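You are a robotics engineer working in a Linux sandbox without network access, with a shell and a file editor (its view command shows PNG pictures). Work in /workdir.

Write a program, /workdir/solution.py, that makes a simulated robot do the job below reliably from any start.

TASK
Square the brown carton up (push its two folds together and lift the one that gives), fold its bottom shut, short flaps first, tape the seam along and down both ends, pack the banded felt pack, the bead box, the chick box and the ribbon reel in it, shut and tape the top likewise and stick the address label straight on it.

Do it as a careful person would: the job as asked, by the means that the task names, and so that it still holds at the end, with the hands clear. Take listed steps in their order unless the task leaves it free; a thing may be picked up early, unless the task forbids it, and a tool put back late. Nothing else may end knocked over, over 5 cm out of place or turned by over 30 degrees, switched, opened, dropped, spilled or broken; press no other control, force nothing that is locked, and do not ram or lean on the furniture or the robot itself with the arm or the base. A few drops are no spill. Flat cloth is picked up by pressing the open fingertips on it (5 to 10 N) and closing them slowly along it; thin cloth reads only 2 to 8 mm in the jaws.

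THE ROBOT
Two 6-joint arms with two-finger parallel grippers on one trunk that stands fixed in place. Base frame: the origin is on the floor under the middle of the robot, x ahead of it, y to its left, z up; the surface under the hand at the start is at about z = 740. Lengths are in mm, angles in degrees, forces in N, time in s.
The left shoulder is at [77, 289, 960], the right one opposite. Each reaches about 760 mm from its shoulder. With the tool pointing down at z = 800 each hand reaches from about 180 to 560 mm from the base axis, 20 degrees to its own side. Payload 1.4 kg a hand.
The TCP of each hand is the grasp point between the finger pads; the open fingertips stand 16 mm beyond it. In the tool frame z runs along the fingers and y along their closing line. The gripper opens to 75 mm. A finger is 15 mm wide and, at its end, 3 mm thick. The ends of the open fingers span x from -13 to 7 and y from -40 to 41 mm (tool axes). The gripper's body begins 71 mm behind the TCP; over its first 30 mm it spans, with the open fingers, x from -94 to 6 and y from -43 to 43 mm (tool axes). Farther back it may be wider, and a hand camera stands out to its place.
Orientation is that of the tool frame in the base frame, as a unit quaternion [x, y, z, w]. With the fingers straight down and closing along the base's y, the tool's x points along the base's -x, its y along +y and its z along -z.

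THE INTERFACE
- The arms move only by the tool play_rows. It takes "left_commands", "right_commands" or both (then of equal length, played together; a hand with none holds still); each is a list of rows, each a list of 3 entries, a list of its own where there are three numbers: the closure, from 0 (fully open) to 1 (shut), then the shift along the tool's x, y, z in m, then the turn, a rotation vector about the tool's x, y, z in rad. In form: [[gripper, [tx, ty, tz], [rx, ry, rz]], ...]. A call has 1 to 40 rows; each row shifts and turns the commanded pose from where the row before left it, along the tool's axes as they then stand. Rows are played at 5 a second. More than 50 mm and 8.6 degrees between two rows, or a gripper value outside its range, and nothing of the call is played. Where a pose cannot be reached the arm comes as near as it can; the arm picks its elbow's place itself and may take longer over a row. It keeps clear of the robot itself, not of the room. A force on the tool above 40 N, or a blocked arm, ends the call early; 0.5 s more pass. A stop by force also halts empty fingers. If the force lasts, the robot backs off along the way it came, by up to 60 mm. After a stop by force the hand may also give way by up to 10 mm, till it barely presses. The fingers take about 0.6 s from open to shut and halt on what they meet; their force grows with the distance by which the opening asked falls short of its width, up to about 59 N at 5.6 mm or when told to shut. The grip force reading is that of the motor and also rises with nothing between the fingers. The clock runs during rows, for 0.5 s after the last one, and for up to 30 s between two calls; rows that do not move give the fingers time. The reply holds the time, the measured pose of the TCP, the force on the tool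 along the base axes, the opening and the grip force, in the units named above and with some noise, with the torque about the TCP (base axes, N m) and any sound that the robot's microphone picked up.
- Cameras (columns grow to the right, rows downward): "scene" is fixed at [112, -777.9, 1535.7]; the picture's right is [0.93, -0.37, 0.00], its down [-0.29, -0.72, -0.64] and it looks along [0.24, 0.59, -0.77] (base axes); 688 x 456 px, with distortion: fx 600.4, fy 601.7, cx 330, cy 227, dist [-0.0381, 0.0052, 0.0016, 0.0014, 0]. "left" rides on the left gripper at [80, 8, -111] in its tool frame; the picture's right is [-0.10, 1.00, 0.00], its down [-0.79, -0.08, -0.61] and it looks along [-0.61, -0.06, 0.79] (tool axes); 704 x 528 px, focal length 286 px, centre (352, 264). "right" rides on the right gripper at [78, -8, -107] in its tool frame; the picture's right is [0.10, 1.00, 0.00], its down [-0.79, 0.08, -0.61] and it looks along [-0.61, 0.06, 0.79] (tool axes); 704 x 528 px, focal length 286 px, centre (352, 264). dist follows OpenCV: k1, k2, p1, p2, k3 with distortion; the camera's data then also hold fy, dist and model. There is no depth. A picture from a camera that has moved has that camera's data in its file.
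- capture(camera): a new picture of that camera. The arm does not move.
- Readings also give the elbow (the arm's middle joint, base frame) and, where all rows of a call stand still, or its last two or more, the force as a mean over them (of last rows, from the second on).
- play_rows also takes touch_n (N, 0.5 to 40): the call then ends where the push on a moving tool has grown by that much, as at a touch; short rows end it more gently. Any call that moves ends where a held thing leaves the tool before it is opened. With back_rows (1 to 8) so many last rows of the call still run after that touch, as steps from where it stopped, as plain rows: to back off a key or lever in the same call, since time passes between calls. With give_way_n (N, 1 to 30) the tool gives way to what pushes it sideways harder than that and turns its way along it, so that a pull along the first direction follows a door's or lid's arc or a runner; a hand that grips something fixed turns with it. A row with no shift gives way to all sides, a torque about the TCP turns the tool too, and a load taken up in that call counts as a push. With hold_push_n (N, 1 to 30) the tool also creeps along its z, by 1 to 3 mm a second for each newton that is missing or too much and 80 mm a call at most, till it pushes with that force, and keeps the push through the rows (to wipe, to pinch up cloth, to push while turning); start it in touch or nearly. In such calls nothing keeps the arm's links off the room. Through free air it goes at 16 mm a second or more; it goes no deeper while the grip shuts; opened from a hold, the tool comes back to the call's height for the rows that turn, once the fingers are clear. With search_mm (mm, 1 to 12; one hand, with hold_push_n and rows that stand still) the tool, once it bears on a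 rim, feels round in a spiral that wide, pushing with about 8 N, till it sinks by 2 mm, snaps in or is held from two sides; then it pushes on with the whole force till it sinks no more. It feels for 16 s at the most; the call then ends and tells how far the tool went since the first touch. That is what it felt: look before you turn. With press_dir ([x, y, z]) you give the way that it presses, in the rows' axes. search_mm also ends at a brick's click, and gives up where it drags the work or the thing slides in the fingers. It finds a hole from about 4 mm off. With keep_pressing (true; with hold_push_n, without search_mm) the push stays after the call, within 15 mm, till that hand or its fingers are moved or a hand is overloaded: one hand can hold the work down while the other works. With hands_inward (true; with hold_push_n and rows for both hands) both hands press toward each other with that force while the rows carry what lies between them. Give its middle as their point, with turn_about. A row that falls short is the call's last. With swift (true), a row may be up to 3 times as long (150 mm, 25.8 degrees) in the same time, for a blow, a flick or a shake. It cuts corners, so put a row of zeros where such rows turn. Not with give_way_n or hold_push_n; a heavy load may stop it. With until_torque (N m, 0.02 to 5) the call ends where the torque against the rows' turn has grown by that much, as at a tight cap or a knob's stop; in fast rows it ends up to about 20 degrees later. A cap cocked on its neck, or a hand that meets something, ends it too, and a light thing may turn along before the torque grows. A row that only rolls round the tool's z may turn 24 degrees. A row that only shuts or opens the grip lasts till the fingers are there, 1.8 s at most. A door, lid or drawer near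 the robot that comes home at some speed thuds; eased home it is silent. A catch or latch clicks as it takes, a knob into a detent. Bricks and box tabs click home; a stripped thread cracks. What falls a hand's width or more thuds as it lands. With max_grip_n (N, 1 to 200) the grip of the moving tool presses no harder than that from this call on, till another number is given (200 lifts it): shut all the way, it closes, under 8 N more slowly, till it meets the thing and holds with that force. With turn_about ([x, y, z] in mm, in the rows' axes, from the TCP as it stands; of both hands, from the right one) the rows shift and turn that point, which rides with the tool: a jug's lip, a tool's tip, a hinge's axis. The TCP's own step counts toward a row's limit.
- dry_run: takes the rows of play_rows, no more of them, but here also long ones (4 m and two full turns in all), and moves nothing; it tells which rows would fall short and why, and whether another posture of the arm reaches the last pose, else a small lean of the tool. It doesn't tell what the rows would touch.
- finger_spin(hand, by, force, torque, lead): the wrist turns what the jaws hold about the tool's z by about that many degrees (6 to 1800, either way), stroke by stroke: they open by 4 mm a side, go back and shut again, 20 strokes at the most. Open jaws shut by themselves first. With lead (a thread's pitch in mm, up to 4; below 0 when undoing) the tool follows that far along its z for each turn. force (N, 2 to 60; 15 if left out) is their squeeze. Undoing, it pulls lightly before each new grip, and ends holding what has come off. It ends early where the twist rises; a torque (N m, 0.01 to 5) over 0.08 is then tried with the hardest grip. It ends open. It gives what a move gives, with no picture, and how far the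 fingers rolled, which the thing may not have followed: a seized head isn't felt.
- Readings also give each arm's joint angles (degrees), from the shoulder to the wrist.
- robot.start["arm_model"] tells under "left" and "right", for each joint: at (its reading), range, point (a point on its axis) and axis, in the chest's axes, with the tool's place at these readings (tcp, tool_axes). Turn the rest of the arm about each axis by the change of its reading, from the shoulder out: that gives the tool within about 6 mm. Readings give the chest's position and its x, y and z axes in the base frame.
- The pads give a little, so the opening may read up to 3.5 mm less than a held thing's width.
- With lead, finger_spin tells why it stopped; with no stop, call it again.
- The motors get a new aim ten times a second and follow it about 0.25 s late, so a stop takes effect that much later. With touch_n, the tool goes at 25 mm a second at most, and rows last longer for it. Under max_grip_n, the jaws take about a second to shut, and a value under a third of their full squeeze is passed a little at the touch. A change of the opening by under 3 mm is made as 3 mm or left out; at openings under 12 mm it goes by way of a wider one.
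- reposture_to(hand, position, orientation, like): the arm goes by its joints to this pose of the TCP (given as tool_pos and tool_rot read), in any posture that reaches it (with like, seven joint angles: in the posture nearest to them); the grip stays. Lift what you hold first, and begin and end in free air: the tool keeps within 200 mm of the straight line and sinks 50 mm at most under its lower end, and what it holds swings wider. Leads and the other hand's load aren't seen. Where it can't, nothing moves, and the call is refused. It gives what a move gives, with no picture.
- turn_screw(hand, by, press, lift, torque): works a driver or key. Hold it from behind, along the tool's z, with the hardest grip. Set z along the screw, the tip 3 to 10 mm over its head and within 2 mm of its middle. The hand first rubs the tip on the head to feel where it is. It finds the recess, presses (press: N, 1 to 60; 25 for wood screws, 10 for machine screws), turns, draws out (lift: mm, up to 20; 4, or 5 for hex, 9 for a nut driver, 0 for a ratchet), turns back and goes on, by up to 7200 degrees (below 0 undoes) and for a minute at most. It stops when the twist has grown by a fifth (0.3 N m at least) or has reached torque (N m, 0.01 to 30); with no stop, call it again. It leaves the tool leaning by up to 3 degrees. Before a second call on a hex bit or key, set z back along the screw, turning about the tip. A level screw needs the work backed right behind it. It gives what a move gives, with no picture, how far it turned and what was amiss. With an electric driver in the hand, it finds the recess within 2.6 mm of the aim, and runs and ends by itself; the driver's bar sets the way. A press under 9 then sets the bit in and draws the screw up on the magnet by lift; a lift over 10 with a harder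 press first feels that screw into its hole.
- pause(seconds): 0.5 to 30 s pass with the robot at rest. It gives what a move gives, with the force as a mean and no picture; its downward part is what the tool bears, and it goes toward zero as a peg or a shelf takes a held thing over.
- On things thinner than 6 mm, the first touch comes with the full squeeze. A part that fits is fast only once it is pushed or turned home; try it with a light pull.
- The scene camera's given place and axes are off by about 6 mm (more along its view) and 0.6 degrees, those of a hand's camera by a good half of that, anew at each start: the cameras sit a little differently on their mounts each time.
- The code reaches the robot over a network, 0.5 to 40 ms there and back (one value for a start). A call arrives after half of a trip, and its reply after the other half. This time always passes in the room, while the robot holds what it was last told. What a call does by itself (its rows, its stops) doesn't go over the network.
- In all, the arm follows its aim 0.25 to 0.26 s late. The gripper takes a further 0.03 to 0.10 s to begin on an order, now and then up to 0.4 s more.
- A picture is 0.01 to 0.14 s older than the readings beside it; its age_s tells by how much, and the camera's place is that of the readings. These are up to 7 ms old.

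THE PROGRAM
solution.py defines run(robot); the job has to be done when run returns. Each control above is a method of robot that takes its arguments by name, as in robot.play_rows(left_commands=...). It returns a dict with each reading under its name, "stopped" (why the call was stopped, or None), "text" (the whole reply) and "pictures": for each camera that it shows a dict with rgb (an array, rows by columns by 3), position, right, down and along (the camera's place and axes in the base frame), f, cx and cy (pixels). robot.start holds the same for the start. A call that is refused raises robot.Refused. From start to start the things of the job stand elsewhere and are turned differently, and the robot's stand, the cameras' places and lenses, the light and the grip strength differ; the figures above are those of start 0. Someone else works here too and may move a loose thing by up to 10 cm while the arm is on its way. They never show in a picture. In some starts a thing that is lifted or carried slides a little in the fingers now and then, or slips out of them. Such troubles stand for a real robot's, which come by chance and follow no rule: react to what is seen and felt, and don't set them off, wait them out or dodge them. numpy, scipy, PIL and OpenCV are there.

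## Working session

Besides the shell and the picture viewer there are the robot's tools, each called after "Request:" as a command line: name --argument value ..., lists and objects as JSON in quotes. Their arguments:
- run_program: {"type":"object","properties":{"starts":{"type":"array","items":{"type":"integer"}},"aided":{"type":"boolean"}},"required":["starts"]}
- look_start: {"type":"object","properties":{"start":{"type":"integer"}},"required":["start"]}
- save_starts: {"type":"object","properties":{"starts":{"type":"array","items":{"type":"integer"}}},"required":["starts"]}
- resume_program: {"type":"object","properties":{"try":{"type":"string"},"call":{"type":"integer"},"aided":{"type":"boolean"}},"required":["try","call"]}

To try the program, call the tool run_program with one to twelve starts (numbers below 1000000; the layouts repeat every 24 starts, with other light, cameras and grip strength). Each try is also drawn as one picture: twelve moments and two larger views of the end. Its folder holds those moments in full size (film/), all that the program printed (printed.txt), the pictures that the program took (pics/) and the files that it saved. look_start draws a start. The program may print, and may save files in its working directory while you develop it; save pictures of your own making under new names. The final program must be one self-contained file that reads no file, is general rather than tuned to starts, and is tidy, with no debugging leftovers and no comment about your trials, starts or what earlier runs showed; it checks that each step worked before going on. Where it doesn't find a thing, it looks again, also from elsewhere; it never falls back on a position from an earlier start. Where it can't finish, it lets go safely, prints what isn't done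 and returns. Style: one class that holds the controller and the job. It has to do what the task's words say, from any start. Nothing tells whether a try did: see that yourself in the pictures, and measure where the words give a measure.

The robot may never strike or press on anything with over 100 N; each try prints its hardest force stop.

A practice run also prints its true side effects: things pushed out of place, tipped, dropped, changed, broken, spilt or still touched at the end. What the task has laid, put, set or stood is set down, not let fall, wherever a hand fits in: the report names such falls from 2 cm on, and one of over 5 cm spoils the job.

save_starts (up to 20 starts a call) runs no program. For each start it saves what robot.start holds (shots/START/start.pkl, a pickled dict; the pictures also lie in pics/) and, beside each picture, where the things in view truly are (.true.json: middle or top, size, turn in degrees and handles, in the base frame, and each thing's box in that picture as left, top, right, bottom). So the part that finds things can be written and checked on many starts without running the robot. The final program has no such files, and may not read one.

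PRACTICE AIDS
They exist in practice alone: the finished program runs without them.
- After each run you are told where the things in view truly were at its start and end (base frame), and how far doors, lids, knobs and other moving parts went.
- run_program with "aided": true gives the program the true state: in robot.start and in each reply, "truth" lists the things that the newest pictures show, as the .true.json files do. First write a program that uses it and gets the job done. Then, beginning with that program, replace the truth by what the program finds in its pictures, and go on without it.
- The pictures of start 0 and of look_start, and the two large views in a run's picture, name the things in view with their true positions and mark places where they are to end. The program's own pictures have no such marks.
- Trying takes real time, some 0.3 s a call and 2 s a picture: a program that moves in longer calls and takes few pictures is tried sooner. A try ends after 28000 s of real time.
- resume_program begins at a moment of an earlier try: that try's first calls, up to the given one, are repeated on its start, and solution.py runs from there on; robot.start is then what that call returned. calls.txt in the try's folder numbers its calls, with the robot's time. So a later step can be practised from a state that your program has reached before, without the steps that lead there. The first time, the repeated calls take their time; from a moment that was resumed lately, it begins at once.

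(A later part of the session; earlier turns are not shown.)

View /workdir/v/a.png

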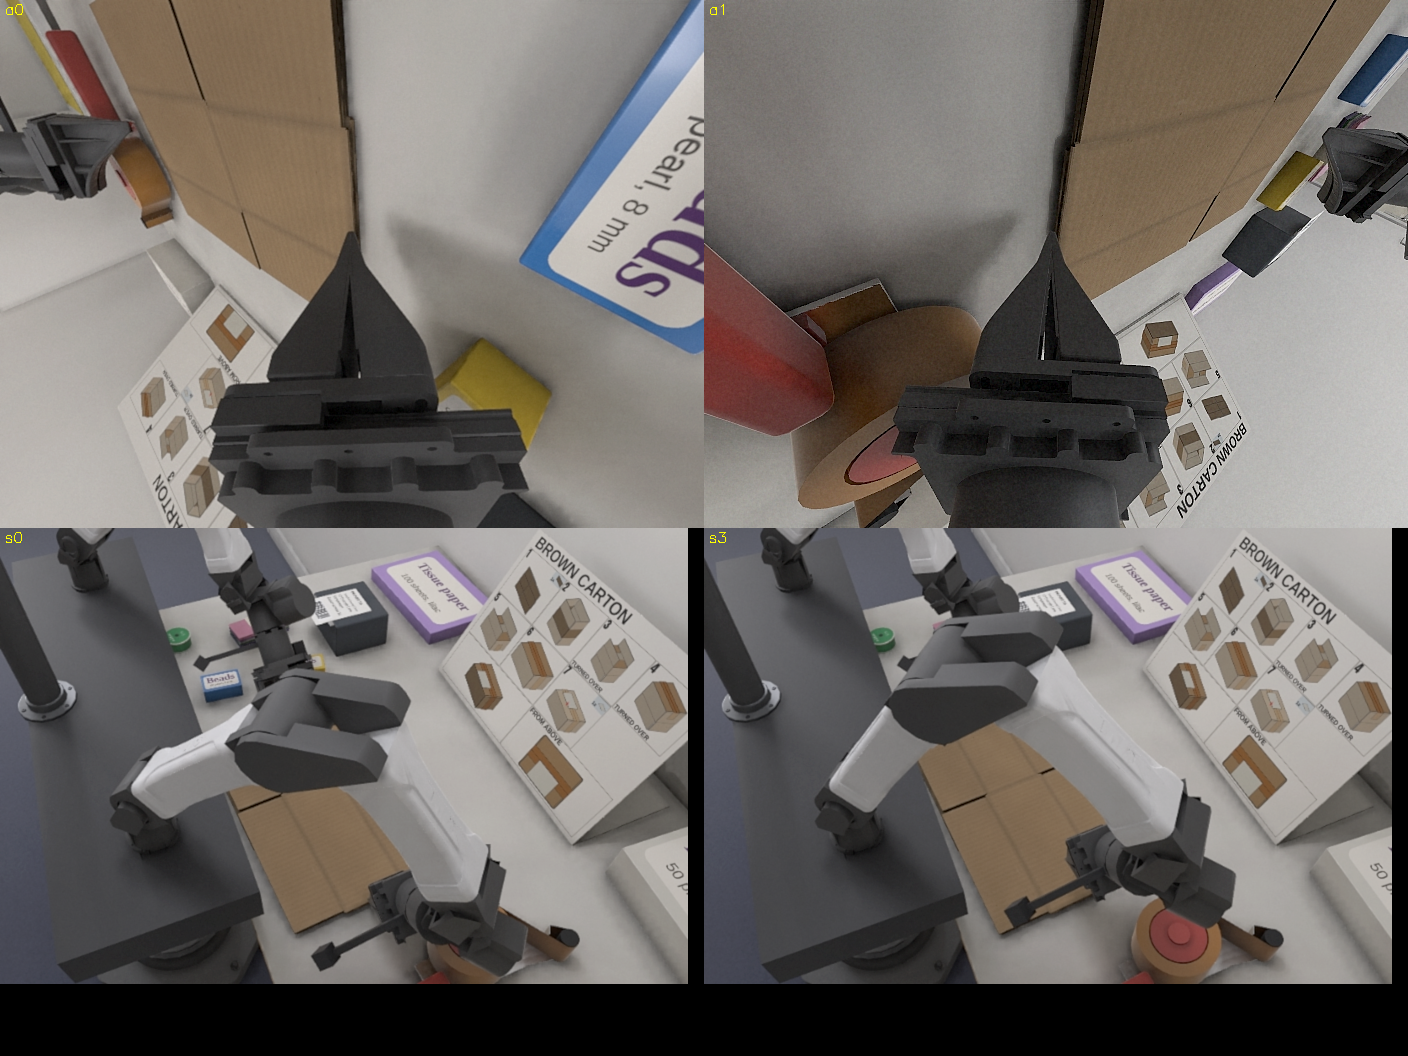

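```bash
cd /workdir; cat >> lib.py <<'EOF'
HULL=np.array([(0,40,16),(0,-40,16),(-94,65,-55),(-94,-65,-55),(7,65,-55),(7,-65,-55),(-94,45,-115),(-94,-45,-115),(105,0,-118),(88,0,-103),(88,0,-135)],float)
def hull(h,q):
    p,R,(p2,p3,p4,w)=fk(h,q,True); Rz=rot(Z,-SIDE[h]*q[0]); R4=Rz@rot(Y,q[1]+q[2]+q[3])
    pts=[p+HULL@R.T]+[[w+R4@A(-95,a,b) for a in(-35,35) for b in(-35,35)]]+[[p4+40*d,w+35*d,p3+40*d,(p3+p4)/2+40*d] for d in(X,-X,Y,-Y,Z,-Z)]
    return np.vstack(pts)
EOF
cat > solution.py <<'EOF'
import sys; sys.path.insert(0,'/workdir')
from lib import *
def run(robot):
    g=Rig(robot); g.verbose=False
    t=g.truth['brown carton']; c=A(*t['centre']); e=rot(Z,t['yaw'])@X; c=c+75*e
    park={h:fk(h,A(-60,0,100,75,90,0)) for h in SIDE}
    rng=np.random.default_rng(1)
    def ok(h,q):
        H=hull(h,q); return H[:,2].min()>850 and not ((H[:,0]>560)&(H[:,2]<1050)).any() and H[:,0].max()<700 and not ((H[:,0]<170)&(H[:,2]<930)).any() and not (np.hypot(H[:,0],H[:,1])<190).any() and H[:,1].min()>-700 and (SIDE[h]*H[:,1]).min()>-330
    g.snap('scene','s0')
    for h,o in (('right','left'),('left','right')):
        jgo(g,**{o:[park[o]]})
        Q=[]
        while len(Q)<30:
            tl=rng.uniform(0,55); d=rot(Z,rng.uniform(0,360))@rot(Y,tl)@-Z; v=unit(CAMR[h]@A(0,(130-264)/286,1))
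            R=rot(d,rng.uniform(0,360))@Rot.align_vectors([d],[v])[0].as_matrix(); p=c-d*rng.uniform(260,450)-R@CAMP[h]
            q,m=ik(h,p,R)
            if m>3 and ok(h,q): Q.append(q)
        q0=ik(h,*g.cmd[h])[0]; k=0
        while Q:
            Q.sort(key=lambda q:np.abs(q-q0).sum()); q=Q.pop(0)
            if not all(ok(h,q0+(q-q0)*s) for s in np.linspace(0,1,12)[1:]): continue
            jgo(g,**{h:[fk(h,q)]}); g.snap(h,'%s%02d'%(h[0],k)); k+=1; q0=q
            if k%6==0: g.snap('scene','s%s%02d'%(h[0],k))
EOF
```

```text
(no output)
```

Request:
run_program --starts '[0,1]' --aided true

```text
start 0: the program ran to its end; ended at 110 s after 128 calls; force stops 0; side effects: none; picture: runs/008_start0/film.png
truly, at the start (base frame, mm): brown carton middle [300.0, -190.0, 742.0], turned -86.0 degrees; banded felt pack middle [349.0, 176.0, 753.0], turned -172.0 degrees; brown carton inside top [258.0, -193.0, 818.0], turned -86.0 degrees; bead box middle [233.0, 40.0, 754.0], turned -6.0 degrees; chick box middle [382.0, 21.0, 757.0], turned -13.0 degrees; ribbon reel middle [187.0, 201.0, 752.0], turned 100.0 degrees; address label middle [488.0, 105.0, 815.0], turned -90.0 degrees; brown carton left wall middle [297.0, -155.0, 748.0], turned to 2.0 degrees (shut 90.0, open 0.0); brown carton front top flap middle [386.0, -184.0, 742.0], turned to 0.0 degrees (shut 90.0, open 0.0); brown carton left top flap middle [380.0, -149.0, 748.0], turned to 0.0 degrees (shut 90.0, open 0.0); brown carton back wall middle [310.0, -340.0, 751.0], turned to 178.0 degrees (shut 90.0, open 0.0); brown carton back top flap middle [396.0, -334.0, 751.0], turned to 0.0 degrees (shut 90.0, open 0.0); brown carton left bottom flap middle [215.0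, -160.0, 748.0], turned to 0.0 degrees (shut 90.0, open 0.0); brown carton front bottom flap middle [214.0, -196.0, 742.0], turned to 0.0 degrees (shut 90.0, open 0.0); brown carton back bottom flap middle [223.0, -345.0, 751.0], turned to 0.0 degrees (shut 90.0, open 0.0); brown carton right wall middle [312.0, -375.0, 744.0], turned to 2.0 degrees (shut 90.0, open 0.0)
truly, at the end (base frame, mm): brown carton middle [300.0, -190.0, 742.0], turned -86.0 degrees; banded felt pack middle [349.0, 176.0, 753.0], turned -172.0 degrees; brown carton inside top [258.0, -193.0, 818.0], turned -86.0 degrees; bead box middle [233.0, 40.0, 754.0], turned -6.0 degrees; chick box middle [382.0, 21.0, 757.0], turned -13.0 degrees; address label middle [488.0, 105.0, 815.0], turned -90.0 degrees; brown carton left top flap middle [380.0, -149.0, 748.0], turned to 0.0 degrees (shut 90.0, open 0.0); brown carton left wall middle [297.0, -155.0, 748.0], turned to 2.0 degrees (shut 90.0, open 0.0); brown carton front top flap middle [386.0, -184.0, 742.0], turned to 0.0 degrees (shut 90.0, open 0.0); brown carton left bottom flap middle [215.0, -160.0, 748.0], turned to 0.0 degrees (shut 90.0, open 0.0); brown carton front bottom flap middle [214.0, -196.0, 742.0], turned to 0.0 degrees (shut 90.0, open 0.0); brown carton back top flap middle [396.0, -334.0, 751.0], turned to 0.0 degrees (shut 90.0, open 0.0); brown carton back wall middle [310.0, -340.0, 751.0], turned to 178.0 degrees (shut 90.0, open 0.0); brown carton back bottom flap middle [223.0, -345.0, 751.0], turned to 0.0 degrees (shut 90.0, open 0.0); red tape gun middle [367.0, -573.0, 769.0], turned 5.0 degrees; label feeder middle [514.0, 105.0, 777.0], turned -90.0 degrees
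truly, parts that move: brown carton left wall turns from 90 (shut) to 0 (open) degrees: 2 at the start, 2 to 2 on the way, 2 at the end; brown carton front top flap turns from 90 (shut) to 0 (open) degrees: 0 at the start, 0 to 0 on the way, 0 at the end; brown carton left top flap turns from 90 (shut) to 0 (open) degrees: 0 at the start, 0 to 0 on the way, 0 at the end; brown carton back wall turns from 90 (shut) to 0 (open) degrees: 178 at the start, 178 to 178 on the way, 178 at the end; brown carton back top flap turns from 90 (shut) to 0 (open) degrees: 0 at the start, 0 to 0 on the way, 0 at the end; brown carton left bottom flap turns from 90 (shut) to 0 (open) degrees: 0 at the start, 0 to 0 on the way, 0 at the end; brown carton front bottom flap turns from 90 (shut) to 0 (open) degrees: 0 at the start, 0 to 0 on the way, 0 at the end; brown carton back bottom flap turns from 90 (shut) to 0 (open) degrees: 0 at the start, 0 to 0 on the way, 0 at the end

start 1: the program ran to its end; ended at 118 s after 127 calls; force stops 0; side effects: none; picture: runs/008_start1/film.png
truly, at the start (base frame, mm): brown carton middle [433.0, -105.0, 742.0], turned -90.0 degrees; banded felt pack middle [288.0, 242.0, 753.0], turned 80.0 degrees; brown carton inside top [391.0, -105.0, 818.0], turned -90.0 degrees; bead box middle [372.0, 131.0, 754.0], turned 160.0 degrees; chick box middle [629.0, 25.0, 757.0], turned 136.0 degrees; ribbon reel middle [415.0, 279.0, 752.0], turned 103.0 degrees; address label middle [588.0, 155.0, 815.0], turned -90.0 degrees; brown carton left bottom flap middle [351.0, -70.0, 748.0], turned to 0.0 degrees (shut 90.0, open 0.0); brown carton front bottom flap middle [347.0, -105.0, 742.0], turned to 0.0 degrees (shut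 90.0, open 0.0); brown carton left wall middle [433.0, -70.0, 748.0], turned to 2.0 degrees (shut 90.0, open 0.0); brown carton back bottom flap middle [347.0, -255.0, 751.0], turned to 0.0 degrees (shut 90.0, open 0.0); brown carton back wall middle [433.0, -255.0, 751.0], turned to 178.0 degrees (shut 90.0, open 0.0); brown carton right bottom flap middle [351.0, -290.0, 744.0], turned to -0.0 degrees (shut 90.0, open 0.0); brown carton left top flap middle [515.0, -70.0, 748.0], turned to 0.0 degrees (shut 90.0, open 0.0); brown carton front top flap middle [519.0, -105.0, 742.0], turned to 0.0 degrees (shut 90.0, open 0.0); brown carton right wall middle [433.0, -290.0, 744.0], turned to 2.0 degrees (shut 90.0, open 0.0)
truly, at the end (base frame, mm): brown carton middle [433.0, -105.0, 742.0], turned -90.0 degrees; brown carton inside top [391.0, -105.0, 818.0], turned -90.0 degrees; bead box middle [372.0, 131.0, 754.0], turned 160.0 degrees; chick box middle [629.0, 25.0, 757.0], turned 136.0 degrees; ribbon reel middle [415.0, 279.0, 752.0], turned 103.0 degrees; address label middle [588.0, 155.0, 815.0], turned -90.0 degrees; brown carton left bottom flap middle [351.0, -70.0, 748.0], turned to 0.0 degrees (shut 90.0, open 0.0); brown carton left wall middle [433.0, -70.0, 748.0], turned to 2.0 degrees (shut 90.0, open 0.0); brown carton front bottom flap middle [347.0, -105.0, 742.0], turned to 0.0 degrees (shut 90.0, open 0.0); brown carton left top flap middle [515.0, -70.0, 748.0], turned to 0.0 degrees (shut 90.0, open 0.0); brown carton front top flap middle [519.0, -105.0, 742.0], turned to 0.0 degrees (shut 90.0, open 0.0); brown carton back bottom flap middle [347.0, -255.0, 751.0], turned to 0.0 degrees (shut 90.0, open 0.0); brown carton back wall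 middle [433.0, -255.0, 751.0], turned to 178.0 degrees (shut 90.0, open 0.0); brown carton right bottom flap middle [351.0, -290.0, 744.0], turned to -0.0 degrees (shut 90.0, open 0.0); brown carton back top flap middle [519.0, -255.0, 751.0], turned to 0.0 degrees (shut 90.0, open 0.0); brown carton right wall middle [433.0, -290.0, 744.0], turned to 2.0 degrees (shut 90.0, open 0.0)
truly, parts that move: brown carton left bottom flap turns from 90 (shut) to 0 (open) degrees: 0 at the start, 0 to 0 on the way, 0 at the end; brown carton front bottom flap turns from 90 (shut) to 0 (open) degrees: 0 at the start, 0 to 0 on the way, 0 at the end; brown carton left wall turns from 90 (shut) to 0 (open) degrees: 2 at the start, 2 to 2 on the way, 2 at the end; brown carton back bottom flap turns from 90 (shut) to 0 (open) degrees: 0 at the start, 0 to 0 on the way, 0 at the end; brown carton back wall turns from 90 (shut) to 0 (open) degrees: 178 at the start, 178 to 178 on the way, 178 at the end; brown carton right bottom flap turns from 90 (shut) to 0 (open) degrees: -0 at the start, -0 to -0 on the way, -0 at the end; brown carton left top flap turns from 90 (shut) to 0 (open) degrees: 0 at the start, 0 to 0 on the way, 0 at the end; brown carton front top flap turns from 90 (shut) to 0 (open) degrees: 0 at the start, 0 to 0 on the way, 0 at the end
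```

```bash
cd /workdir; cat > cal1.py <<'EOF'
from lib import *
from ortho import ortho
import glob,sys
from scipy.optimize import least_squares
from scipy.ndimage import map_coordinates
def brown(rgb):
    f=cv2.GaussianBlur(rgb.astype(np.float32),(0,0),0.8)
    # white balance on the greyish bright pixels
    s=f.sum(2); ch=(f[...,0]-f[...,2])/(s+1); m=(s>np.percentile(s,55))&(abs(ch)<0.09)
    w=np.median(f[m],0); f=f/w*150
    return f
def bmask(f):
    r,g,b=f[...,0],f[...,1],f[...,2]
    return (r-b>0.33*r)&(g>0.62*r)&(g<0.85*r)&(r>45)&(b>0.3*r)
def outline(D):
    e0,e1,e2,es,ws,wl,f0_,f1_,hs,hl=D
    zt=lambda e: 747+ (e+110)*5.3/150 if e<40 else 752.3
    segs=[]
    for s in(1,-1):
        segs+=[((f0_,s*ws),(es-3,s*ws),(0,s)),((es+3,s*wl),(f1_,s*wl),(0,s)),((f0_,s*(hs+3)),(f0_,s*ws),(-1,0)),((f1_,s*(hl+3)),(f1_,s*wl),(1,0))]
    segs+=[((e0,-hs+3),(e0,hs-3),(-1,0)),((e2,-hl+3),(e2,hl-3),(1,0))]
    P=[];N=[];I=[]
    for k,(a,b,n) in enumerate(segs):
        m=[14,20,7,7,14,20,7,7,8,8][k]
        for t in np.linspace(0.06,0.94,m):
            p=np.array(a)*(1-t)+np.array(b)*t; P.append([p[0],p[1],zt(p[0])]); N.append([n[0],n[1],0]); I.append(k)
    return np.array(P),np.array(N,float),np.array(I)
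D0=A(-110,40,260,40,121,124,-107,257,45,48)
def search(pic,f,M,P,N,pose,rng):
    uv=project(pic,P,pose); T=np.cross(Z,N); t=project(pic,P+T,pose)-uv; t/=np.linalg.norm(t,axis=1)[:,None]
    n=np.column_stack([t[:,1],-t[:,0]]); n*=np.sign(((project(pic,P+N,pose)-uv)*n).sum(1))[:,None]
    s=np.arange(-rng-4,rng+4.01,0.5); S=uv[:,None]+n[:,None]*s[None,:,None]
    H,W=M.shape; ins=(S[...,0]>1)&(S[...,0]<W-2)&(S[...,1]>1)&(S[...,1]<H-2)
    samp=lambda im: map_coordinates(im,[S[...,1],S[...,0]],order=1,mode='nearest')
    B=samp(f[...,0]-f[...,2]); m=samp(M.astype(np.float32)); V=samp(f.sum(2)/3)
    G=np.zeros_like(B); G[:,1:-1]=B[:,:-2]-B[:,2:]
    sc=G*np.roll(m,6,1)*(1-np.roll(m,-6,1))*np.roll(ins,8,1)*np.roll(ins,-8,1); sc[:,:8]=0; sc[:,-8:]=0
    k=sc.argmax(1); i=np.arange(len(k)); ok=sc[i,k]>4
    a,b,c=G[i,np.clip(k-1,0,None)],G[i,k],G[i,np.clip(k+1,0,len(s)-1)]
    d=s[k]+0.5*np.clip(0.5*(a-c)/np.minimum(a-2*b+c,-1e-3),-1,1)
    q=uv+n*d[:,None]
    ok&=((P-pose[0])@pose[1][:,2]>30)
    if 'dist' not in pic:
        x=np.clip(q[:,0],0,W-1).astype(int); y=np.clip(q[:,1],0,H-1).astype(int); ok&=~GM[y,x]
    return q,n,ok
GM=np.zeros((528,704),np.uint8)
cv2.fillPoly(GM,[np.array([(270,215),(288,222),(280,350),(405,350),(410,220),(432,218),(490,290),(560,320),(600,380),(540,470),(470,528),(220,528),(125,380),(150,320),(225,270)])],1); GM=GM>0
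def pnp(pic,P,N,piv):
    f=brown(pic['rgb']); M=bmask(f); c0,R0=cam_of(pic); x=np.zeros(6)
    def pose(x):
        d=Rot.from_rotvec(x[3:]).as_matrix(); return c0+x[:3],d@R0
    for rng,sc in((35,8),(25,4),(12,2),(5,1),(3,.5),(3,.5)):
        q,n,ok=search(pic,f,M,P,N,pose(x),rng)
        if ok.sum()<20: return None
        r=least_squares(lambda x:np.r_[((project(pic,P[ok],pose(x))-q[ok])*n[ok]).sum(1),x[:3]/15*sc/2,x[3:]/0.07*sc/2],x,loss='cauchy',f_scale=sc,x_scale=[1,1,1,.005,.005,.005]); x=r.x
    res=r.fun[:-6]; cov=np.linalg.inv(r.jac.T@r.jac)*0.16
    return dict(pose=pose(x),x=x,q=q,n=n,ok=ok,rms=np.median(abs(res)),sd=np.sqrt(np.diag(cov)))
def load(run):
    out=[]
    for fn in sorted(glob.glob(run+'/*.pkl')):
        d=pickle.load(open(fn,'rb')); d['name']=fn.split('/')[-1][:-4]; out.append(d)
    return out
if __name__=='__main__':
    run=sys.argv[1]; ds=load(run)
    t=[t for d in ds for t in d['truth'] if t['name']=='brown carton'][0]
    c=A(*t['centre']); c[2]=0; Rc=rot(Z,t['yaw'])
    P,N,I=outline(D0); P=c+P@Rc.T; N=N@Rc.T
    for d in ds:
        r=pnp(d['pic'],P,N,c); d['fit']=r; d['rgb']=None
        if r is None: print(d['name'],'fail'); continue
        if len(sys.argv)>2: print(d['name'],r['ok'].sum(),'%.2f'%r['rms'],f1(r['x'][:3]),f1(np.degrees(r['x'][3:])),'sd',f1(r['sd'][:3]),f1(np.degrees(r['sd'][3:])), f0(np.delete(d['r'][{'l':'left','r':'right','s':'right'}[d['name'][0]]+'_joint angles'],2)))
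    pickle.dump((ds,c,Rc),open(run+'/fits.pk','wb'))
EOF
python3 cal1.py runs/008_start0 v | awk 'NR%2==0'; python3 cal1.py runs/008_start1
```

```text
l01 83 0.11 [0.0 -2.8 -3.8] [1.1 1.1 1.7] sd [0.6 0.3 0.4] [0.1 0.1 0.1] [56 37 80 29 74 20]
l03 83 0.12 [-0.9 -4.1 -3.6] [1.4 1.0 1.9] sd [0.8 0.4 0.5] [0.1 0.1 0.1] [50 47 58 51 66 25]
l05 87 0.11 [-1.7 -3.3 -4.7] [1.4 0.7 1.9] sd [1.0 0.5 0.5] [0.1 0.1 0.1] [54 50 38 71 73 15]
l07 91 0.12 [-4.0 -2.4 -1.3] [1.3 1.2 1.9] sd [1.0 0.3 0.5] [0.1 0.2 0.1] [41 38 61 62 55 -7]
l09 81 0.11 [3.4 -5.5 -5.6] [1.6 1.1 1.8] sd [1.1 0.5 0.4] [0.1 0.2 0.1] [40 44 61 60 56 68]
l11 75 0.23 [5.5 -5.4 -7.2] [1.5 1.1 1.8] sd [1.4 0.6 0.4] [0.1 0.2 0.0] [48 39 71 49 67 89]
l13 75 0.10 [1.5 -3.0 -9.2] [1.4 0.2 1.7] sd [1.4 0.8 0.3] [0.1 0.2 0.0] [52 41 63 58 73 114]
l15 86 0.13 [3.3 -3.1 -9.0] [1.1 0.6 1.7] sd [1.9 0.9 0.7] [0.1 0.3 0.0] [50 30 63 66 72 98]
l17 69 0.15 [3.9 -2.6 -9.5] [1.5 0.2 2.0] sd [1.7 0.7 0.3] [0.1 0.3 0.0] [53 57 37 72 75 101]
l19 74 0.15 [2.0 -2.9 -10.1] [1.6 0.4 1.8] sd [1.1 0.8 0.2] [0.1 0.2 0.0] [48 60 33 77 67 105]
l21 78 0.17 [-2.8 -9.7 -0.3] [1.9 1.1 2.0] sd [1.2 0.6 0.9] [0.1 0.1 0.1] [44 32 87 34 60 50]
l23 67 0.14 [1.0 3.3 -7.3] [2.2 1.2 1.7] sd [1.0 0.4 0.6] [0.1 0.1 0.1] [53 40 76 42 58 -108]
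l25 91 0.11 [-0.4 2.3 -8.2] [1.9 1.3 1.7] sd [0.6 0.5 0.8] [0.1 0.1 0.1] [50 29 76 54 63 -112]
l27 88 0.11 [-2.8 2.0 -7.7] [2.1 0.9 1.6] sd [0.6 0.7 0.7] [0.1 0.1 0.1] [52 54 29 83 64 -110]
r01 61 0.23 [-8.0 9.2 6.8] [-2.6 -1.9 0.6] sd [0.9 1.8 0.2] [0.2 0.1 0.1] [6 27 85 80 90 8]
r03 73 0.20 [-8.0 10.0 5.5] [-2.4 -1.5 0.4] sd [1.2 1.2 0.3] [0.2 0.2 0.1] [2 16 98 72 90 27]
r05 57 0.09 [-1.4 9.5 5.4] [-2.3 -0.8 0.5] sd [2.6 1.4 0.3] [0.2 0.4 0.1] [-18 6 106 75 80 65]
r07 57 0.19 [4.0 7.3 4.8] [-1.8 -1.4 0.5] sd [2.1 1.8 1.2] [0.2 0.4 0.1] [-5 20 92 84 89 95]
r09 65 0.15 [-3.1 7.6 5.6] [-1.8 -0.7 -0.3] sd [1.5 1.7 0.7] [0.2 0.2 0.1] [-11 -20 127 64 84 63]
r11 62 0.16 [-3.7 7.4 5.6] [-1.8 -0.1 -0.6] sd [1.1 1.2 0.7] [0.1 0.2 0.1] [-21 -19 136 53 77 49]
r13 79 0.11 [-10.6 5.4 4.9] [-1.9 -1.1 -0.4] sd [0.8 1.1 0.4] [0.1 0.1 0.1] [-8 -5 114 66 82 23]
r15 87 0.18 [-14.1 -2.7 7.1] [-2.1 -1.0 -0.4] sd [1.0 1.7 0.8] [0.2 0.1 0.1] [-11 -6 104 80 77 -31]
r17 68 0.12 [-6.3 2.9 12.8] [-2.7 -2.1 0.4] sd [1.0 1.5 0.4] [0.2 0.2 0.0] [11 31 84 81 86 -34]
r19 70 0.12 [-12.1 4.0 4.8] [-1.4 -2.4 0.0] sd [0.9 1.0 0.5] [0.1 0.1 0.1] [27 3 105 73 104 21]
r21 54 0.17 [-10.1 -2.3 12.5] [-1.4 -3.2 -0.3] sd [2.2 1.5 0.7] [0.2 0.4 0.1] [36 1 124 56 102 -46]
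r23 78 0.21 [3.4 4.1 19.4] [-0.3 -3.5 0.6] sd [0.9 0.6 0.5] [0.1 0.1 0.0] [51 16 107 79 108 -101]
r25 55 0.15 [1.2 8.2 6.4] [-1.6 -1.3 -0.4] sd [1.5 1.5 0.5] [0.2 0.3 0.1] [4 -19 134 58 96 98]
r27 77 0.10 [5.2 5.1 4.7] [-1.6 0.8 1.1] sd [1.6 0.7 0.2] [0.1 0.3 0.0] [-47 10 116 76 66 73]
r29 85 0.10 [-3.7 14.7 -0.6] [-1.0 -3.1 0.4] sd [0.8 0.6 0.7] [0.1 0.1 0.1] [41 5 104 83 114 100]
sl06 34 0.22 [0.5 -15.4 -28.4] [1.5 -0.4 -0.2] sd [6.1 4.3 6.9] [0.4 0.5 0.1] [-60 0 100 75 90 -0]
sl18 33 0.21 [9.9 2.9 -7.9] [0.1 0.6 -0.5] sd [8.1 11.6 13.0] [0.9 0.7 0.2] [-60 0 100 75 90 -0]
sr06 89 0.14 [-1.2 4.7 -13.4] [-0.1 -0.5 -0.2] sd [3.2 1.6 2.8] [0.1 0.2 0.1] [-18 6 106 75 80 65]
sr18 111 0.15 [1.5 5.0 -12.5] [-0.2 -0.3 -0.2] sd [2.4 1.3 2.1] [0.1 0.2 0.1] [11 31 84 81 86 -34]
sr30 112 0.14 [1.5 5.3 -11.7] [-0.2 -0.3 -0.1] sd [2.2 1.2 2.0] [0.1 0.2 0.1] [41 5 104 83 114 100]
```

```bash
cd /workdir; cat > cal2.py <<'EOF'
from cal1 import *
def grav(h,q):
    p,R,(p2,p3,p4,w)=fk(h,q,True); s=SIDE[h]; Rz=rot(Z,-s*q[0]); R4=Rz@rot(Y,q[1]+q[2]+q[3])
    ms=[((p2+p3)/2,1.2,1),((p3+p4)/2,0.9,2),(w+R4@A(-50,0,-15),0.45,3),(w+R@A(0,0,5),0.35,4),(w+R@A(8,0,75),0.65,5)]
    ax=[Z*-s,Rz@Y,Rz@Y,Rz@Y,R4@X*-s,R@Z*-s]; pt=[p2,p2,p3,p4,w,w]
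    return np.array([sum(np.cross(c-pt[j],A(0,0,-9.81*m))@ax[j] for c,m,l in ms if l>=j) for j in range(6)])/1000
def campose(d,h,dq,cm,base=np.zeros(6)):
    q=d['q']; p,R=d['fk']; p1,R1=fk(h,q+dq); c,Rc=d['cam']
    cl,Rl=R.T@(c-p),R.T@Rc
    c,Rc=p1+R1@(cl+cm[:3]),R1@Rot.from_rotvec(np.radians(cm[3:])).as_matrix()@Rl
    B=Rot.from_rotvec(np.radians(base[3:])).as_matrix(); o=A(60,300*SIDE[h],920)
    return o+B@(c-o)+base[:3],B@Rc
def prep(run):
    ds,c,Rc=pickle.load(open(run+'/fits.pk','rb')); ds=[d for d in ds if d['fit'] and d['name'][0] in 'lr']
    for d in ds:
        h=d['h']={'l':'left','r':'right'}[d['name'][0]]; d['q']=np.delete(d['r'][h+'_joint angles'],2); d['fk']=fk(h,d['q']); d['cam']=cam_of(d['pic']); d['tau']=grav(h,d['q'])
    return ds,c,Rc
if __name__=='__main__':
  for run in sys.argv[1:]:
    ds,c,Rc=prep(run)
    for model in ('off','off+flex','off+flex+lash','off+flex+lash+base'):
        def unpack(x): return {h:x[i*30:i*30+30].reshape(5,6) for i,h in enumerate(SIDE)},x[60:70],x[70:73]
        use=np.array([1,1,'flex' in model,'lash' in model,'base' in model],float)
        def res(x,full=False):
            pa,D,cp=unpack(x); P,N,I=outline(D0+D); P=c+A(cp[0],cp[1],0)+P@(Rc@rot(Z,cp[2])).T; out=[]
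            for d in ds:
                a=pa[d['h']]*use[:,None]; po=campose(d,d['h'],a[0]+a[2]*d['tau']+a[3]*np.tanh(d['tau']/0.03),a[1],a[4]); f=d['fit']; ok=f['ok']
                out.append(((project(d['pic'],P[ok],po)-f['q'][ok])*f['n'][ok]).sum(1))
            if full: return out
            pr=np.tile(np.r_[[3]*6,[3]*3,[.5]*3,[2]*6,[1]*6,[5]*3,[1]*3],2)
            return np.r_[np.concatenate(out),x[:60]/pr,D/1,cp/0.3]
        r=least_squares(res,np.zeros(73),loss='soft_l1',f_scale=0.5,max_nfev=14)
        pa,D,cp=unpack(r.x); o=res(r.x,True)
        print(run,model,'rms',{h:round(float(np.sqrt(np.mean(np.clip(np.concatenate([e for e,d in zip(o,ds) if d['h']==h]),-4,4)**2))),2) for h in SIDE},'D',f1(D0+D),f1(cp))
        for h in SIDE: print('   ',h,*[n+f2(v) for n,v,u in zip(['off','cam','flex','lash','base'],pa[h],use) if u])
EOF
time python3 cal2.py runs/008_start0 > c0.txt & python3 cal2.py runs/008_start1 > c1.txt; wait; cat c0.txt c1.txt
```

```text
runs/008_start0 off rms {'left': 0.95, 'right': 1.01} D [-110.1 40.0 260.8 39.5 120.6 123.6 -106.2 257.4 44.5 47.8] [-3.5 -0.7 -0.3]
    left off[0.11 0.30 -0.26 1.12 0.69 1.39] cam[-0.56 0.53 7.14 0.19 -0.14 -0.03]
    right off[0.99 0.34 0.72 -1.36 2.31 1.56] cam[10.87 -0.21 -12.67 -0.15 -0.39 -0.11]
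runs/008_start0 off+flex rms {'left': 0.9, 'right': 0.76} D [-110.9 40.0 260.7 39.4 120.8 124.1 -107.0 257.4 44.9 48.0] [-0.7 -1.3 0.0]
    left off[0.06 0.26 -0.36 0.65 1.09 1.55] cam[-0.67 -0.01 5.18 0.14 -0.12 -0.24] flex[-0.00 0.03 -0.06 0.65 -1.02 0.86]
    right off[0.86 0.27 1.41 -0.99 2.32 1.06] cam[10.51 0.98 -10.35 0.01 -0.26 -0.20] flex[-0.00 -0.04 -0.28 0.75 -0.95 -2.51]
runs/008_start0 off+flex+lash rms {'left': 0.9, 'right': 0.71} D [-111.1 40.0 260.9 39.4 120.9 124.2 -107.1 257.5 44.9 48.0] [0.0 -1.2 0.2]
    left off[-0.06 0.30 -0.27 0.53 0.41 1.71] cam[-0.47 0.22 5.66 0.13 -0.14 -0.11] flex[0.00 0.04 -0.06 0.65 -0.86 -0.23] lash[-0.00 -0.19 0.01 0.10 0.62 0.13]
    right off[0.85 0.30 1.48 -1.11 2.29 0.76] cam[9.97 1.71 -10.89 0.05 -0.20 -0.01] flex[0.00 -0.06 -0.23 0.31 -2.02 -0.13] lash[0.00 0.10 -0.26 0.08 0.08 -0.43]
runs/008_start0 off+flex+lash+base rms {'left': 0.87, 'right': 0.61} D [-109.7 40.0 259.5 39.8 120.5 123.6 -105.8 256.2 45.0 48.0] [0.5 -0.6 0.4]
    left off[0.04 1.30 -0.23 0.35 0.52 1.80] cam[-0.57 -0.50 3.04 0.09 -0.22 -0.47] flex[0.00 -0.00 -0.10 0.42 -0.72 -0.04] lash[0.00 1.15 -0.18 0.26 0.46 0.05] base[-0.09 -1.47 -1.00 -0.81 -1.30 -0.04]
    right off[0.35 0.85 0.25 -1.81 2.27 1.37] cam[8.62 0.88 -5.85 0.24 -0.01 -1.18] flex[0.00 -0.04 0.02 0.58 1.15 -0.02] lash[0.00 0.72 0.10 0.05 0.06 -0.39] base[-1.14 1.46 4.03 0.25 -1.45 0.23]
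runs/008_start1 off rms {'left': 1.02, 'right': 0.67} D [-116.3 40.0 256.2 39.9 120.9 124.3 -112.5 252.9 44.9 48.0] [16.8 4.8 1.0]
    left off[-1.89 0.66 0.13 -1.41 -0.22 0.83] cam[-3.54 0.44 -2.20 -0.17 0.19 1.32]
    right off[1.54 -0.44 0.29 -5.46 0.53 1.22] cam[-3.97 -0.82 3.92 -0.20 -0.07 0.16]
runs/008_start1 off+flex rms {'left': 1.0, 'right': 0.68} D [-112.4 40.0 259.7 39.7 120.7 124.1 -108.6 256.4 44.8 47.9] [11.4 4.4 0.5]
    left off[-1.31 -0.50 0.99 -1.47 -0.36 0.15] cam[-3.31 -0.89 1.53 -0.16 0.21 0.60] flex[-0.00 0.04 -0.07 0.32 1.15 0.58]
    right off[1.27 -1.87 0.94 -5.63 0.56 0.84] cam[-4.71 0.06 0.88 -0.27 0.01 0.83] flex[0.00 0.13 0.08 0.12 1.25 0.94]
runs/008_start1 off+flex+lash rms {'left': 0.97, 'right': 1.23} D [-111.2 40.0 259.8 39.9 120.1 123.8 -107.2 256.6 44.9 48.0] [4.5 1.8 0.0]
    left off[-0.46 -0.11 0.31 -0.68 -0.26 -0.12] cam[-2.43 -0.10 0.77 0.07 0.03 0.03] flex[-0.00 0.03 -0.01 0.22 0.03 0.01] lash[-0.00 -0.11 0.28 -0.64 0.26 0.12]
    right off[1.31 -1.65 0.70 -5.12 0.68 0.86] cam[-1.52 -0.14 -1.93 -0.40 -0.57 1.31] flex[-0.00 0.26 0.25 0.12 1.85 0.02] lash[-0.00 -1.60 0.66 -0.76 0.10 0.18]
runs/008_start1 off+flex+lash+base rms {'left': 0.85, 'right': 0.7} D [-111.4 40.0 260.0 39.9 121.1 124.4 -107.4 256.7 44.9 48.0] [5.3 1.9 0.9]
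    left off[-0.24 0.54 0.58 -0.81 -0.65 0.76] cam[-2.11 -0.15 0.72 0.06 0.02 -0.47] flex[0.00 0.04 -0.06 0.13 1.37 -0.03] lash[-0.00 0.43 0.48 -0.69 0.18 0.09] base[-0.13 -1.25 -0.06 0.06 -2.07 0.18]
    right off[0.60 -1.23 0.73 -5.99 0.52 0.43] cam[-4.05 0.04 -0.23 -0.30 -0.07 0.65] flex[0.00 0.14 0.13 -0.17 1.18 0.01] lash[0.00 -1.10 0.61 0.16 0.04 0.11] base[-5.77 -1.27 -2.83 -0.04 -0.39 0.50]
real	0m35.504s
user	0m35.592s
sys	0m0.092s
```

```bash
cd /workdir; cat > cal3.py <<'EOF'
from cal2 import *
np.set_printoptions(linewidth=200,precision=2,suppress=True)
def info(d,P):
    f=d['fit']; ok=f['ok']; c,R=f['pose']
    def r(x): return ((project(d['pic'],P[ok],(c+x[:3],Rot.from_rotvec(np.radians(x[3:])).as_matrix()@R))-f['q'][ok])*f['n'][ok]).sum(1)
    r0=r(np.zeros(6)); J=np.column_stack([(r(1e-3*e)-r0)/1e-3 for e in np.eye(6)]); w=1/(1+(r0/.5)**2)
    return J.T@(J*w[:,None])/w.sum()
def jac(d):
    c0,R0=d['cam']; h=d['h']; cols=[]
    for k in range(18):
        x=np.zeros(18); x[k]=1e-3; c,R=campose(d,h,x[:6],x[6:12],x[12:]); cols.append(np.r_[c-c0,np.degrees(Rot.from_matrix(R@R0.T).as_rotvec())]/1e-3)
    return np.array(cols).T
for run in sys.argv[1:]:
    ds,c,Rc=prep(run); P,N,I=outline(D0); P=c+P@Rc.T
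    for h in SIDE:
        dd=[d for d in ds if d['h']==h and d['fit']['rms']<0.3 and d['fit']['ok'].sum()>50]
        for i,d in enumerate(dd):
            w,V=np.linalg.eigh(info(d,P)); d['L']=(V*np.sqrt(np.clip(w,0,None))).T; d['J']=jac(d); d['y']=np.r_[d['fit']['x'][:3],np.degrees(d['fit']['x'][3:])]
            prev=[e for e in ds if e['h']==h and e['name']<d['name']]; d['dir']=np.sign(d['q']-prev[-1]['q']) if prev else np.zeros(6)
        F={'off':(lambda d:d['J'][:,:6],[3]*6),'cam':(lambda d:d['J'][:,6:12],[10]*3+[1]*3),'base':(lambda d:d['J'][:,12:],[10]*3+[1]*3),
           'flex':(lambda d:d['J'][:,:6]*d['tau'],[2]*6),'lash':(lambda d:d['J'][:,:6]*np.tanh(d['tau']/.03),[1]*6),'dir':(lambda d:d['J'][:,:6]*d['dir'],[1]*6),
           'gain':(lambda d:d['J'][:,:6]*(d['q']-A(0,20,90,60,90,0))/100,[3]*6)}
        for model in (['off','cam'],['off','cam','base'],['off','cam','flex'],['off','cam','lash'],['off','cam','dir'],['off','cam','gain'],['off','cam','base','flex','dir'],list(F)):
            M=[np.hstack([F[k][0](d) for k in model]) for d in dd]; pr=np.concatenate([F[k][1] for k in model])
            Aa=np.vstack([d['L']@m for d,m in zip(dd,M)]); b=np.concatenate([d['L']@d['y'] for d in dd])
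            x=np.linalg.lstsq(np.vstack([Aa,np.diag(0.3/pr)]),np.r_[b,0*pr],rcond=None)[0]
            E=np.array([d['y']-m@x for d,m in zip(dd,M)])
            print(run[-1],h,len(dd),'px %.2f'%np.sqrt(np.sum((Aa@x-b)**2)/len(dd)),'res',f1(E.std(0)),*[k+f1(x[6*i:6*i+6]) for i,k in enumerate(model)] if len(model)<6 else '')
EOF
python3 cal3.py runs/008_start0 runs/008_start1
```

```text
0 left 28 px 0.91 res [1.5 1.4 1.2 0.2 0.2 0.2] off[-0.2 0.4 -0.3 1.1 0.7 1.3] cam[-0.2 -0.5 6.0 0.1 -0.2 -0.1]
0 left 28 px 0.83 res [1.6 1.6 1.1 0.2 0.2 0.2] off[0.2 2.3 -0.5 0.8 0.8 1.8] cam[-0.2 -0.5 3.2 0.1 -0.2 -0.2] base[1.7 0.6 -1.0 -0.9 -1.4 -0.0]
0 left 28 px 0.85 res [1.5 1.4 0.9 0.2 0.1 0.2] off[-0.0 0.1 -0.4 0.7 1.1 1.4] cam[-0.6 -0.5 4.7 0.1 -0.2 -0.2] flex[-0.0 0.0 -0.0 0.6 -1.0 1.4]
0 left 28 px 0.91 res [1.5 1.5 1.4 0.2 0.2 0.2] off[-0.2 0.3 -0.3 1.0 0.6 1.4] cam[0.2 -0.6 6.4 0.1 -0.2 -0.1] lash[0.0 0.0 -0.0 0.1 0.1 0.2]
0 left 28 px 0.73 res [1.5 1.5 1.2 0.2 0.2 0.1] off[-0.2 0.7 -0.4 0.9 0.6 1.4] cam[-0.5 -0.7 4.3 0.1 -0.1 -0.1] dir[-0.1 -0.0 -0.0 0.0 -0.1 -0.0]
0 left 28 px 0.84 res [1.5 1.3 1.1 0.2 0.2 0.2] off[0.3 0.3 -1.0 1.7 0.4 1.2] cam[-0.0 -0.3 9.0 0.2 -0.3 -0.2] gain[-1.2 0.0 -0.5 -1.4 -1.5 -0.1]
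0 left 28 px 0.63 res [1.4 1.5 0.9 0.2 0.2 0.1] off[-0.3 1.9 -0.3 0.4 0.5 1.2] cam[-0.4 -0.4 5.9 0.1 -0.1 -0.2] base[-1.2 -1.3 3.9 -1.0 -0.9 0.0] flex[0.0 0.0 -0.0 0.5 1.7 0.8] dir[-0.1 -0.0 -0.0 0.0 -0.1 -0.0]
0 left 28 px 0.61 res [1.4 1.4 0.8 0.2 0.2 0.1]
0 right 30 px 1.19 res [1.9 2.3 1.0 0.3 0.3 0.2] off[1.2 -0.0 0.1 -1.0 2.2 1.3] cam[9.0 0.8 -9.9 -0.0 0.0 -0.1]
0 right 30 px 0.64 res [2.1 3.3 1.1 0.4 0.4 0.2] off[-0.1 1.1 0.5 -1.3 2.3 0.1] cam[10.2 3.5 -15.3 0.2 -0.3 -0.2] base[-1.4 4.6 -7.4 0.4 -1.6 -0.0]
0 right 30 px 0.66 res [1.8 2.6 1.1 0.3 0.3 0.2] off[1.1 0.2 1.9 -1.2 2.2 1.1] cam[9.9 2.2 -10.1 0.1 -0.2 0.1] flex[-0.0 -0.0 -0.4 0.8 -1.3 -1.6]
0 right 30 px 0.75 res [1.8 2.5 1.0 0.3 0.3 0.2] off[1.1 -0.1 0.4 -1.3 2.2 1.0] cam[9.3 1.8 -10.6 0.0 -0.1 0.1] lash[0.0 -0.0 0.0 0.1 -0.2 -0.3]
0 right 30 px 1.02 res [1.8 2.0 1.0 0.3 0.3 0.2] off[1.3 0.1 -0.1 -0.9 2.3 1.4] cam[8.0 1.8 -9.8 0.1 0.1 -0.0] dir[-0.2 -0.1 0.0 -0.1 -0.0 -0.2]
0 right 30 px 0.70 res [2.0 3.0 1.2 0.4 0.3 0.2] off[1.1 0.4 0.1 -1.5 2.2 1.2] cam[10.7 1.6 -12.1 0.1 -0.2 0.0] gain[-0.3 -0.1 0.7 0.4 1.3 0.1]
0 right 30 px 0.45 res [1.9 2.4 0.8 0.3 0.3 0.1] off[0.2 0.9 0.4 -1.7 2.3 0.3] cam[8.5 3.8 -8.4 0.3 0.0 -0.0] base[-1.7 3.9 2.1 0.2 -1.3 0.0] flex[-0.0 0.0 0.1 0.7 1.2 -0.5] dir[-0.1 -0.0 -0.0 -0.0 -0.1 -0.1]
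0 right 30 px 0.39 res [2.0 2.3 0.7 0.3 0.3 0.1]
1 left 29 px 1.17 res [2.8 3.2 2.3 0.4 0.5 0.2] off[0.0 0.6 0.2 -1.1 -0.1 0.4] cam[-1.5 -0.6 -2.7 -0.0 -0.1 0.0]
1 left 29 px 0.83 res [2.9 2.7 2.1 0.3 0.5 0.2] off[-0.1 0.9 0.1 -1.4 -0.5 0.7] cam[-3.1 -1.1 -1.3 -0.1 0.1 -0.1] base[-4.5 0.3 0.2 0.7 -1.2 0.0]
1 left 29 px 1.08 res [2.8 3.4 2.2 0.4 0.5 0.2] off[-0.0 -1.7 1.3 -1.5 -0.2 0.2] cam[-2.1 -0.7 3.7 -0.1 0.0 -0.0] flex[0.0 0.1 -0.0 0.8 1.9 0.9]
1 left 29 px 1.13 res [2.6 3.4 2.4 0.4 0.5 0.2] off[0.0 0.3 0.3 -0.9 -0.2 0.4] cam[-1.1 0.3 -0.8 0.1 -0.1 0.0] lash[0.0 0.0 0.0 -0.1 0.2 0.1]
1 left 29 px 1.11 res [2.8 3.2 2.3 0.4 0.5 0.2] off[0.1 0.6 0.3 -1.2 -0.0 0.4] cam[-1.6 -0.8 -3.1 -0.1 -0.1 -0.0] dir[0.0 -0.0 -0.0 -0.0 0.1 0.0]
1 left 29 px 1.11 res [3.0 3.1 2.3 0.3 0.6 0.2] off[-0.7 -1.3 1.7 -1.2 -0.1 0.3] cam[-2.1 -1.5 4.8 -0.2 0.1 0.0] gain[1.4 1.0 0.1 -0.2 -0.5 -0.1]
1 left 29 px 0.73 res [3.0 3.0 2.3 0.3 0.6 0.2] off[0.0 -0.1 1.1 -0.9 -0.7 0.7] cam[-2.9 -1.2 -3.2 -0.1 0.1 -0.1] base[-0.0 -3.1 -5.7 0.2 -1.7 -0.0] flex[0.0 0.1 -0.1 -0.0 1.5 0.1] dir[-0.0 -0.0 0.0 -0.0 0.0 0.0]
1 left 29 px 0.69 res [2.7 2.8 2.1 0.3 0.5 0.2]
1 right 29 px 3.00 res [5.3 6.5 5.7 1.1 0.9 0.4] off[1.1 1.7 0.0 -4.2 0.2 1.3] cam[-0.9 0.2 -11.7 -0.1 -0.8 1.0]
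1 right 29 px 0.58 res [3.6 3.9 3.7 0.4 0.7 0.3] off[0.1 -0.7 0.5 -5.5 0.4 0.8] cam[-4.5 -0.1 4.4 -0.1 -0.1 0.2] base[-20.5 0.6 -0.4 -0.1 -0.0 0.0]
1 right 29 px 1.06 res [4.7 4.2 3.4 0.5 0.8 0.3] off[1.0 -4.9 2.6 -6.1 0.4 1.7] cam[-5.5 -0.7 -4.9 -0.2 0.0 0.3] flex[-0.0 0.4 0.2 0.5 3.3 0.7]
1 right 29 px 2.50 res [4.3 5.2 4.8 0.8 0.7 0.4] off[1.0 0.2 0.7 -4.0 0.2 1.3] cam[-0.9 -0.6 -6.4 -0.2 -0.7 0.7] lash[0.0 0.0 0.1 -0.3 0.6 -0.1]
1 right 29 px 2.69 res [5.3 6.1 5.6 0.9 0.9 0.4] off[1.0 1.2 0.3 -4.2 0.2 1.2] cam[0.2 0.7 -9.6 -0.0 -1.0 0.8] dir[-0.1 0.0 -0.2 -0.1 -0.3 -0.4]
1 right 29 px 1.05 res [4.3 4.5 3.7 0.5 0.8 0.4] off[0.8 -2.2 4.8 -7.0 0.3 1.7] cam[-3.0 0.4 -7.3 -0.1 -0.4 0.3] gain[0.9 1.6 -1.1 0.3 -1.2 -0.2]
1 right 29 px 0.42 res [3.5 3.8 3.7 0.4 0.6 0.3] off[0.0 -0.9 0.5 -5.5 0.5 0.7] cam[-4.4 -0.0 4.8 -0.1 -0.1 0.2] base[-19.4 1.4 0.1 0.1 -0.3 0.0] flex[-0.0 0.1 -0.0 0.4 0.9 0.2] dir[-0.1 -0.0 -0.0 -0.0 -0.1 -0.1]
1 right 29 px 0.40 res [3.5 3.8 3.6 0.4 0.6 0.3]
```

```bash
cd /workdir; cat > cal4.py <<'EOF'
from cal2 import *
np.set_printoptions(linewidth=200,precision=2,suppress=True)
for run in sys.argv[1:]:
    ds,c,Rc=prep(run); st=pickle.load(open('shots/%s/start.pkl'%run.split('start')[1],'rb'))
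    D=A(-110,40,260,39.7,120.6,123.9,-106.2,256.5,44.9,48)
    P,N,I=outline(D); P=c+P@Rc.T
    for h in SIDE:
        dd=[d for d in ds if d['h']==h and d['fit']['rms']<0.3 and d['fit']['ok'].sum()>50]
        for d in dd:
            prev=[e for e in ds if e['h']==h and e['name']<d['name']]; d['dir']=np.sign(d['q']-prev[-1]['q']) if prev else np.zeros(6)
        for fl in (0.001,1):
            def res(x,full=False):
                a=x.reshape(6,6); out=[]
                for d in dd:
                    po=campose(d,h,a[0]+a[2]*d['tau']+a[3]*d['dir']+a[5]*np.tanh(d['tau']/.05),a[1],a[4]); f=d['fit']; ok=f['ok']
                    out.append(((project(d['pic'],P[ok],po)-f['q'][ok])*f['n'][ok]).sum(1))
                out=np.concatenate(out)
                if full: return out
                return np.r_[out/3,x/np.r_[[3]*6,[6]*3,[.4]*3,A(.1,.1,.1,.7,.7,.7)*fl,[.15*fl]*6,[20]*3,[.001]*3,[.15*fl]*6]*0.4]
            r=least_squares(res,np.zeros(36),method='lm'); a=r.x.reshape(6,6)
            r=least_squares(res,r.x,loss='soft_l1',f_scale=0.3,x_scale='jac',max_nfev=20); a=r.x.reshape(6,6)
            q=np.delete(st[h+'_joint angles'],2); e=fk(h,q+a[0]+a[2]*grav(h,q))[0]+a[4,:3]-fk(h,q)[0]
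            p,R=dd[0]['fk']; cl=R.T@(dd[0]['cam'][0]-p)
            print(run[-1],h,'rms %.2f'%np.sqrt(np.mean(np.clip(res(r.x,True),-3,3)**2)),*[n+f2(v) for n,v in zip(['off','cam','flex','dir','base','lash'],a) if fl==1 or n in('off','cam','base')],'| tcp err at start',f1(e),'mount',f1(cl+a[1,:3]))
EOF
python3 cal4.py runs/008_start0 > c0.txt & python3 cal4.py runs/008_start1 > c1.txt; wait; cat c0.txt c1.txt
python3 -c "
from lib import *
ims=[]
for h in SIDE:
  for i in range(6):
    s=pickle.load(open(f'shots/{i}/start.pkl','rb')); im=s['pictures'][h]['rgb'][200:,100:620,::-1]
    if h=='left': im=s['pictures'][h]['rgb'][200:,::-1,::-1][:,100:620]
    ims.append(cv2.resize((255*(im/255.)**0.6).astype(np.uint8),None,fx=.7,fy=.7,interpolation=cv2.INTER_AREA))
cv2.imwrite('v/a.png',np.vstack([np.hstack(ims[i*3:i*3+3]) for i in range(4)]))
"
```

```text
0 left rms 0.90 off[-0.52 0.84 -0.10 0.68 0.69 1.11] cam[-0.30 -0.34 6.84 0.12 -0.18 -0.04] base[-2.13 -2.05 5.12 0.00 -0.00 0.00] | tcp err at start [-1.1 2.1 1.4] mount [80.6 7.4 -104.9]
0 left rms 0.70 off[-0.63 0.62 0.50 0.18 0.30 1.03] cam[-0.36 -0.08 8.97 0.18 -0.14 -0.05] flex[-0.00 0.02 -0.10 0.66 1.27 0.04] dir[-0.13 -0.03 -0.02 0.01 -0.09 -0.01] base[-2.50 -1.78 7.93 0.00 -0.00 0.00] lash[-0.00 0.00 0.00 0.00 0.09 0.06] | tcp err at start [-0.8 1.6 3.8] mount [80.5 7.7 -102.8]
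0 right rms 1.00 off[0.65 0.14 0.44 -0.97 2.31 0.85] cam[11.12 1.28 -12.51 -0.02 -0.42 -0.07] base[3.71 2.62 -2.31 0.00 -0.00 0.00] | tcp err at start [6.7 0.4 -5.6] mount [89.6 -7.0 -120.1]
0 right rms 0.59 off[0.55 -0.02 1.99 -1.45 2.32 0.61] cam[8.53 3.16 -10.23 0.23 -0.01 0.00] flex[0.00 -0.04 -0.32 0.48 -2.71 -0.13] dir[-0.17 -0.03 -0.02 -0.00 -0.09 -0.03] base[-1.24 2.57 0.11 0.00 -0.00 0.00] lash[0.00 -0.00 0.00 0.10 0.11 -0.49] | tcp err at start [3.5 0.1 -1.6] mount [87.0 -5.1 -117.8]
1 left rms 0.99 off[-1.39 0.88 -0.00 -1.26 -0.17 -0.90] cam[-3.61 -3.27 -2.15 -0.24 0.17 0.02] base[-13.17 -8.39 0.87 0.00 -0.00 0.00] | tcp err at start [-4.7 -4.9 -4.0] mount [76.5 5.1 -113.3]
1 left rms 0.86 off[-1.22 -1.47 1.04 -0.93 -0.28 -0.83] cam[-3.29 -1.92 -0.89 -0.10 0.13 0.01] flex[-0.00 0.09 -0.04 0.37 0.45 -0.01] dir[-0.03 -0.01 -0.02 -0.02 0.00 0.02] base[-8.80 -10.94 -4.08 0.00 -0.00 0.00] lash[-0.00 -0.00 0.00 -0.00 0.28 -0.02] | tcp err at start [-6.2 -5.8 -3.7] mount [76.8 6.4 -112.1]
1 right rms 0.63 off[-0.08 -0.75 0.52 -5.53 0.48 0.76] cam[-4.33 0.26 6.04 -0.08 -0.05 0.06] base[-21.67 1.47 -0.17 -0.00 0.00 -0.00] | tcp err at start [-2.8 11.4 -1.3] mount [76.7 -7.6 -104.8]
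1 right rms 0.51 off[-0.00 -1.14 0.65 -5.63 0.51 0.84] cam[-3.99 -0.08 4.88 -0.13 -0.11 0.05] flex[-0.00 0.05 0.03 0.11 0.21 0.05] dir[-0.12 -0.01 -0.00 -0.02 -0.05 -0.04] base[-19.32 1.81 0.40 -0.00 -0.00 -0.00] lash[0.00 -0.00 0.00 0.03 0.08 0.06] | tcp err at start [-1.3 11.7 -1.8] mount [77.1 -7.9 -105.9]
```

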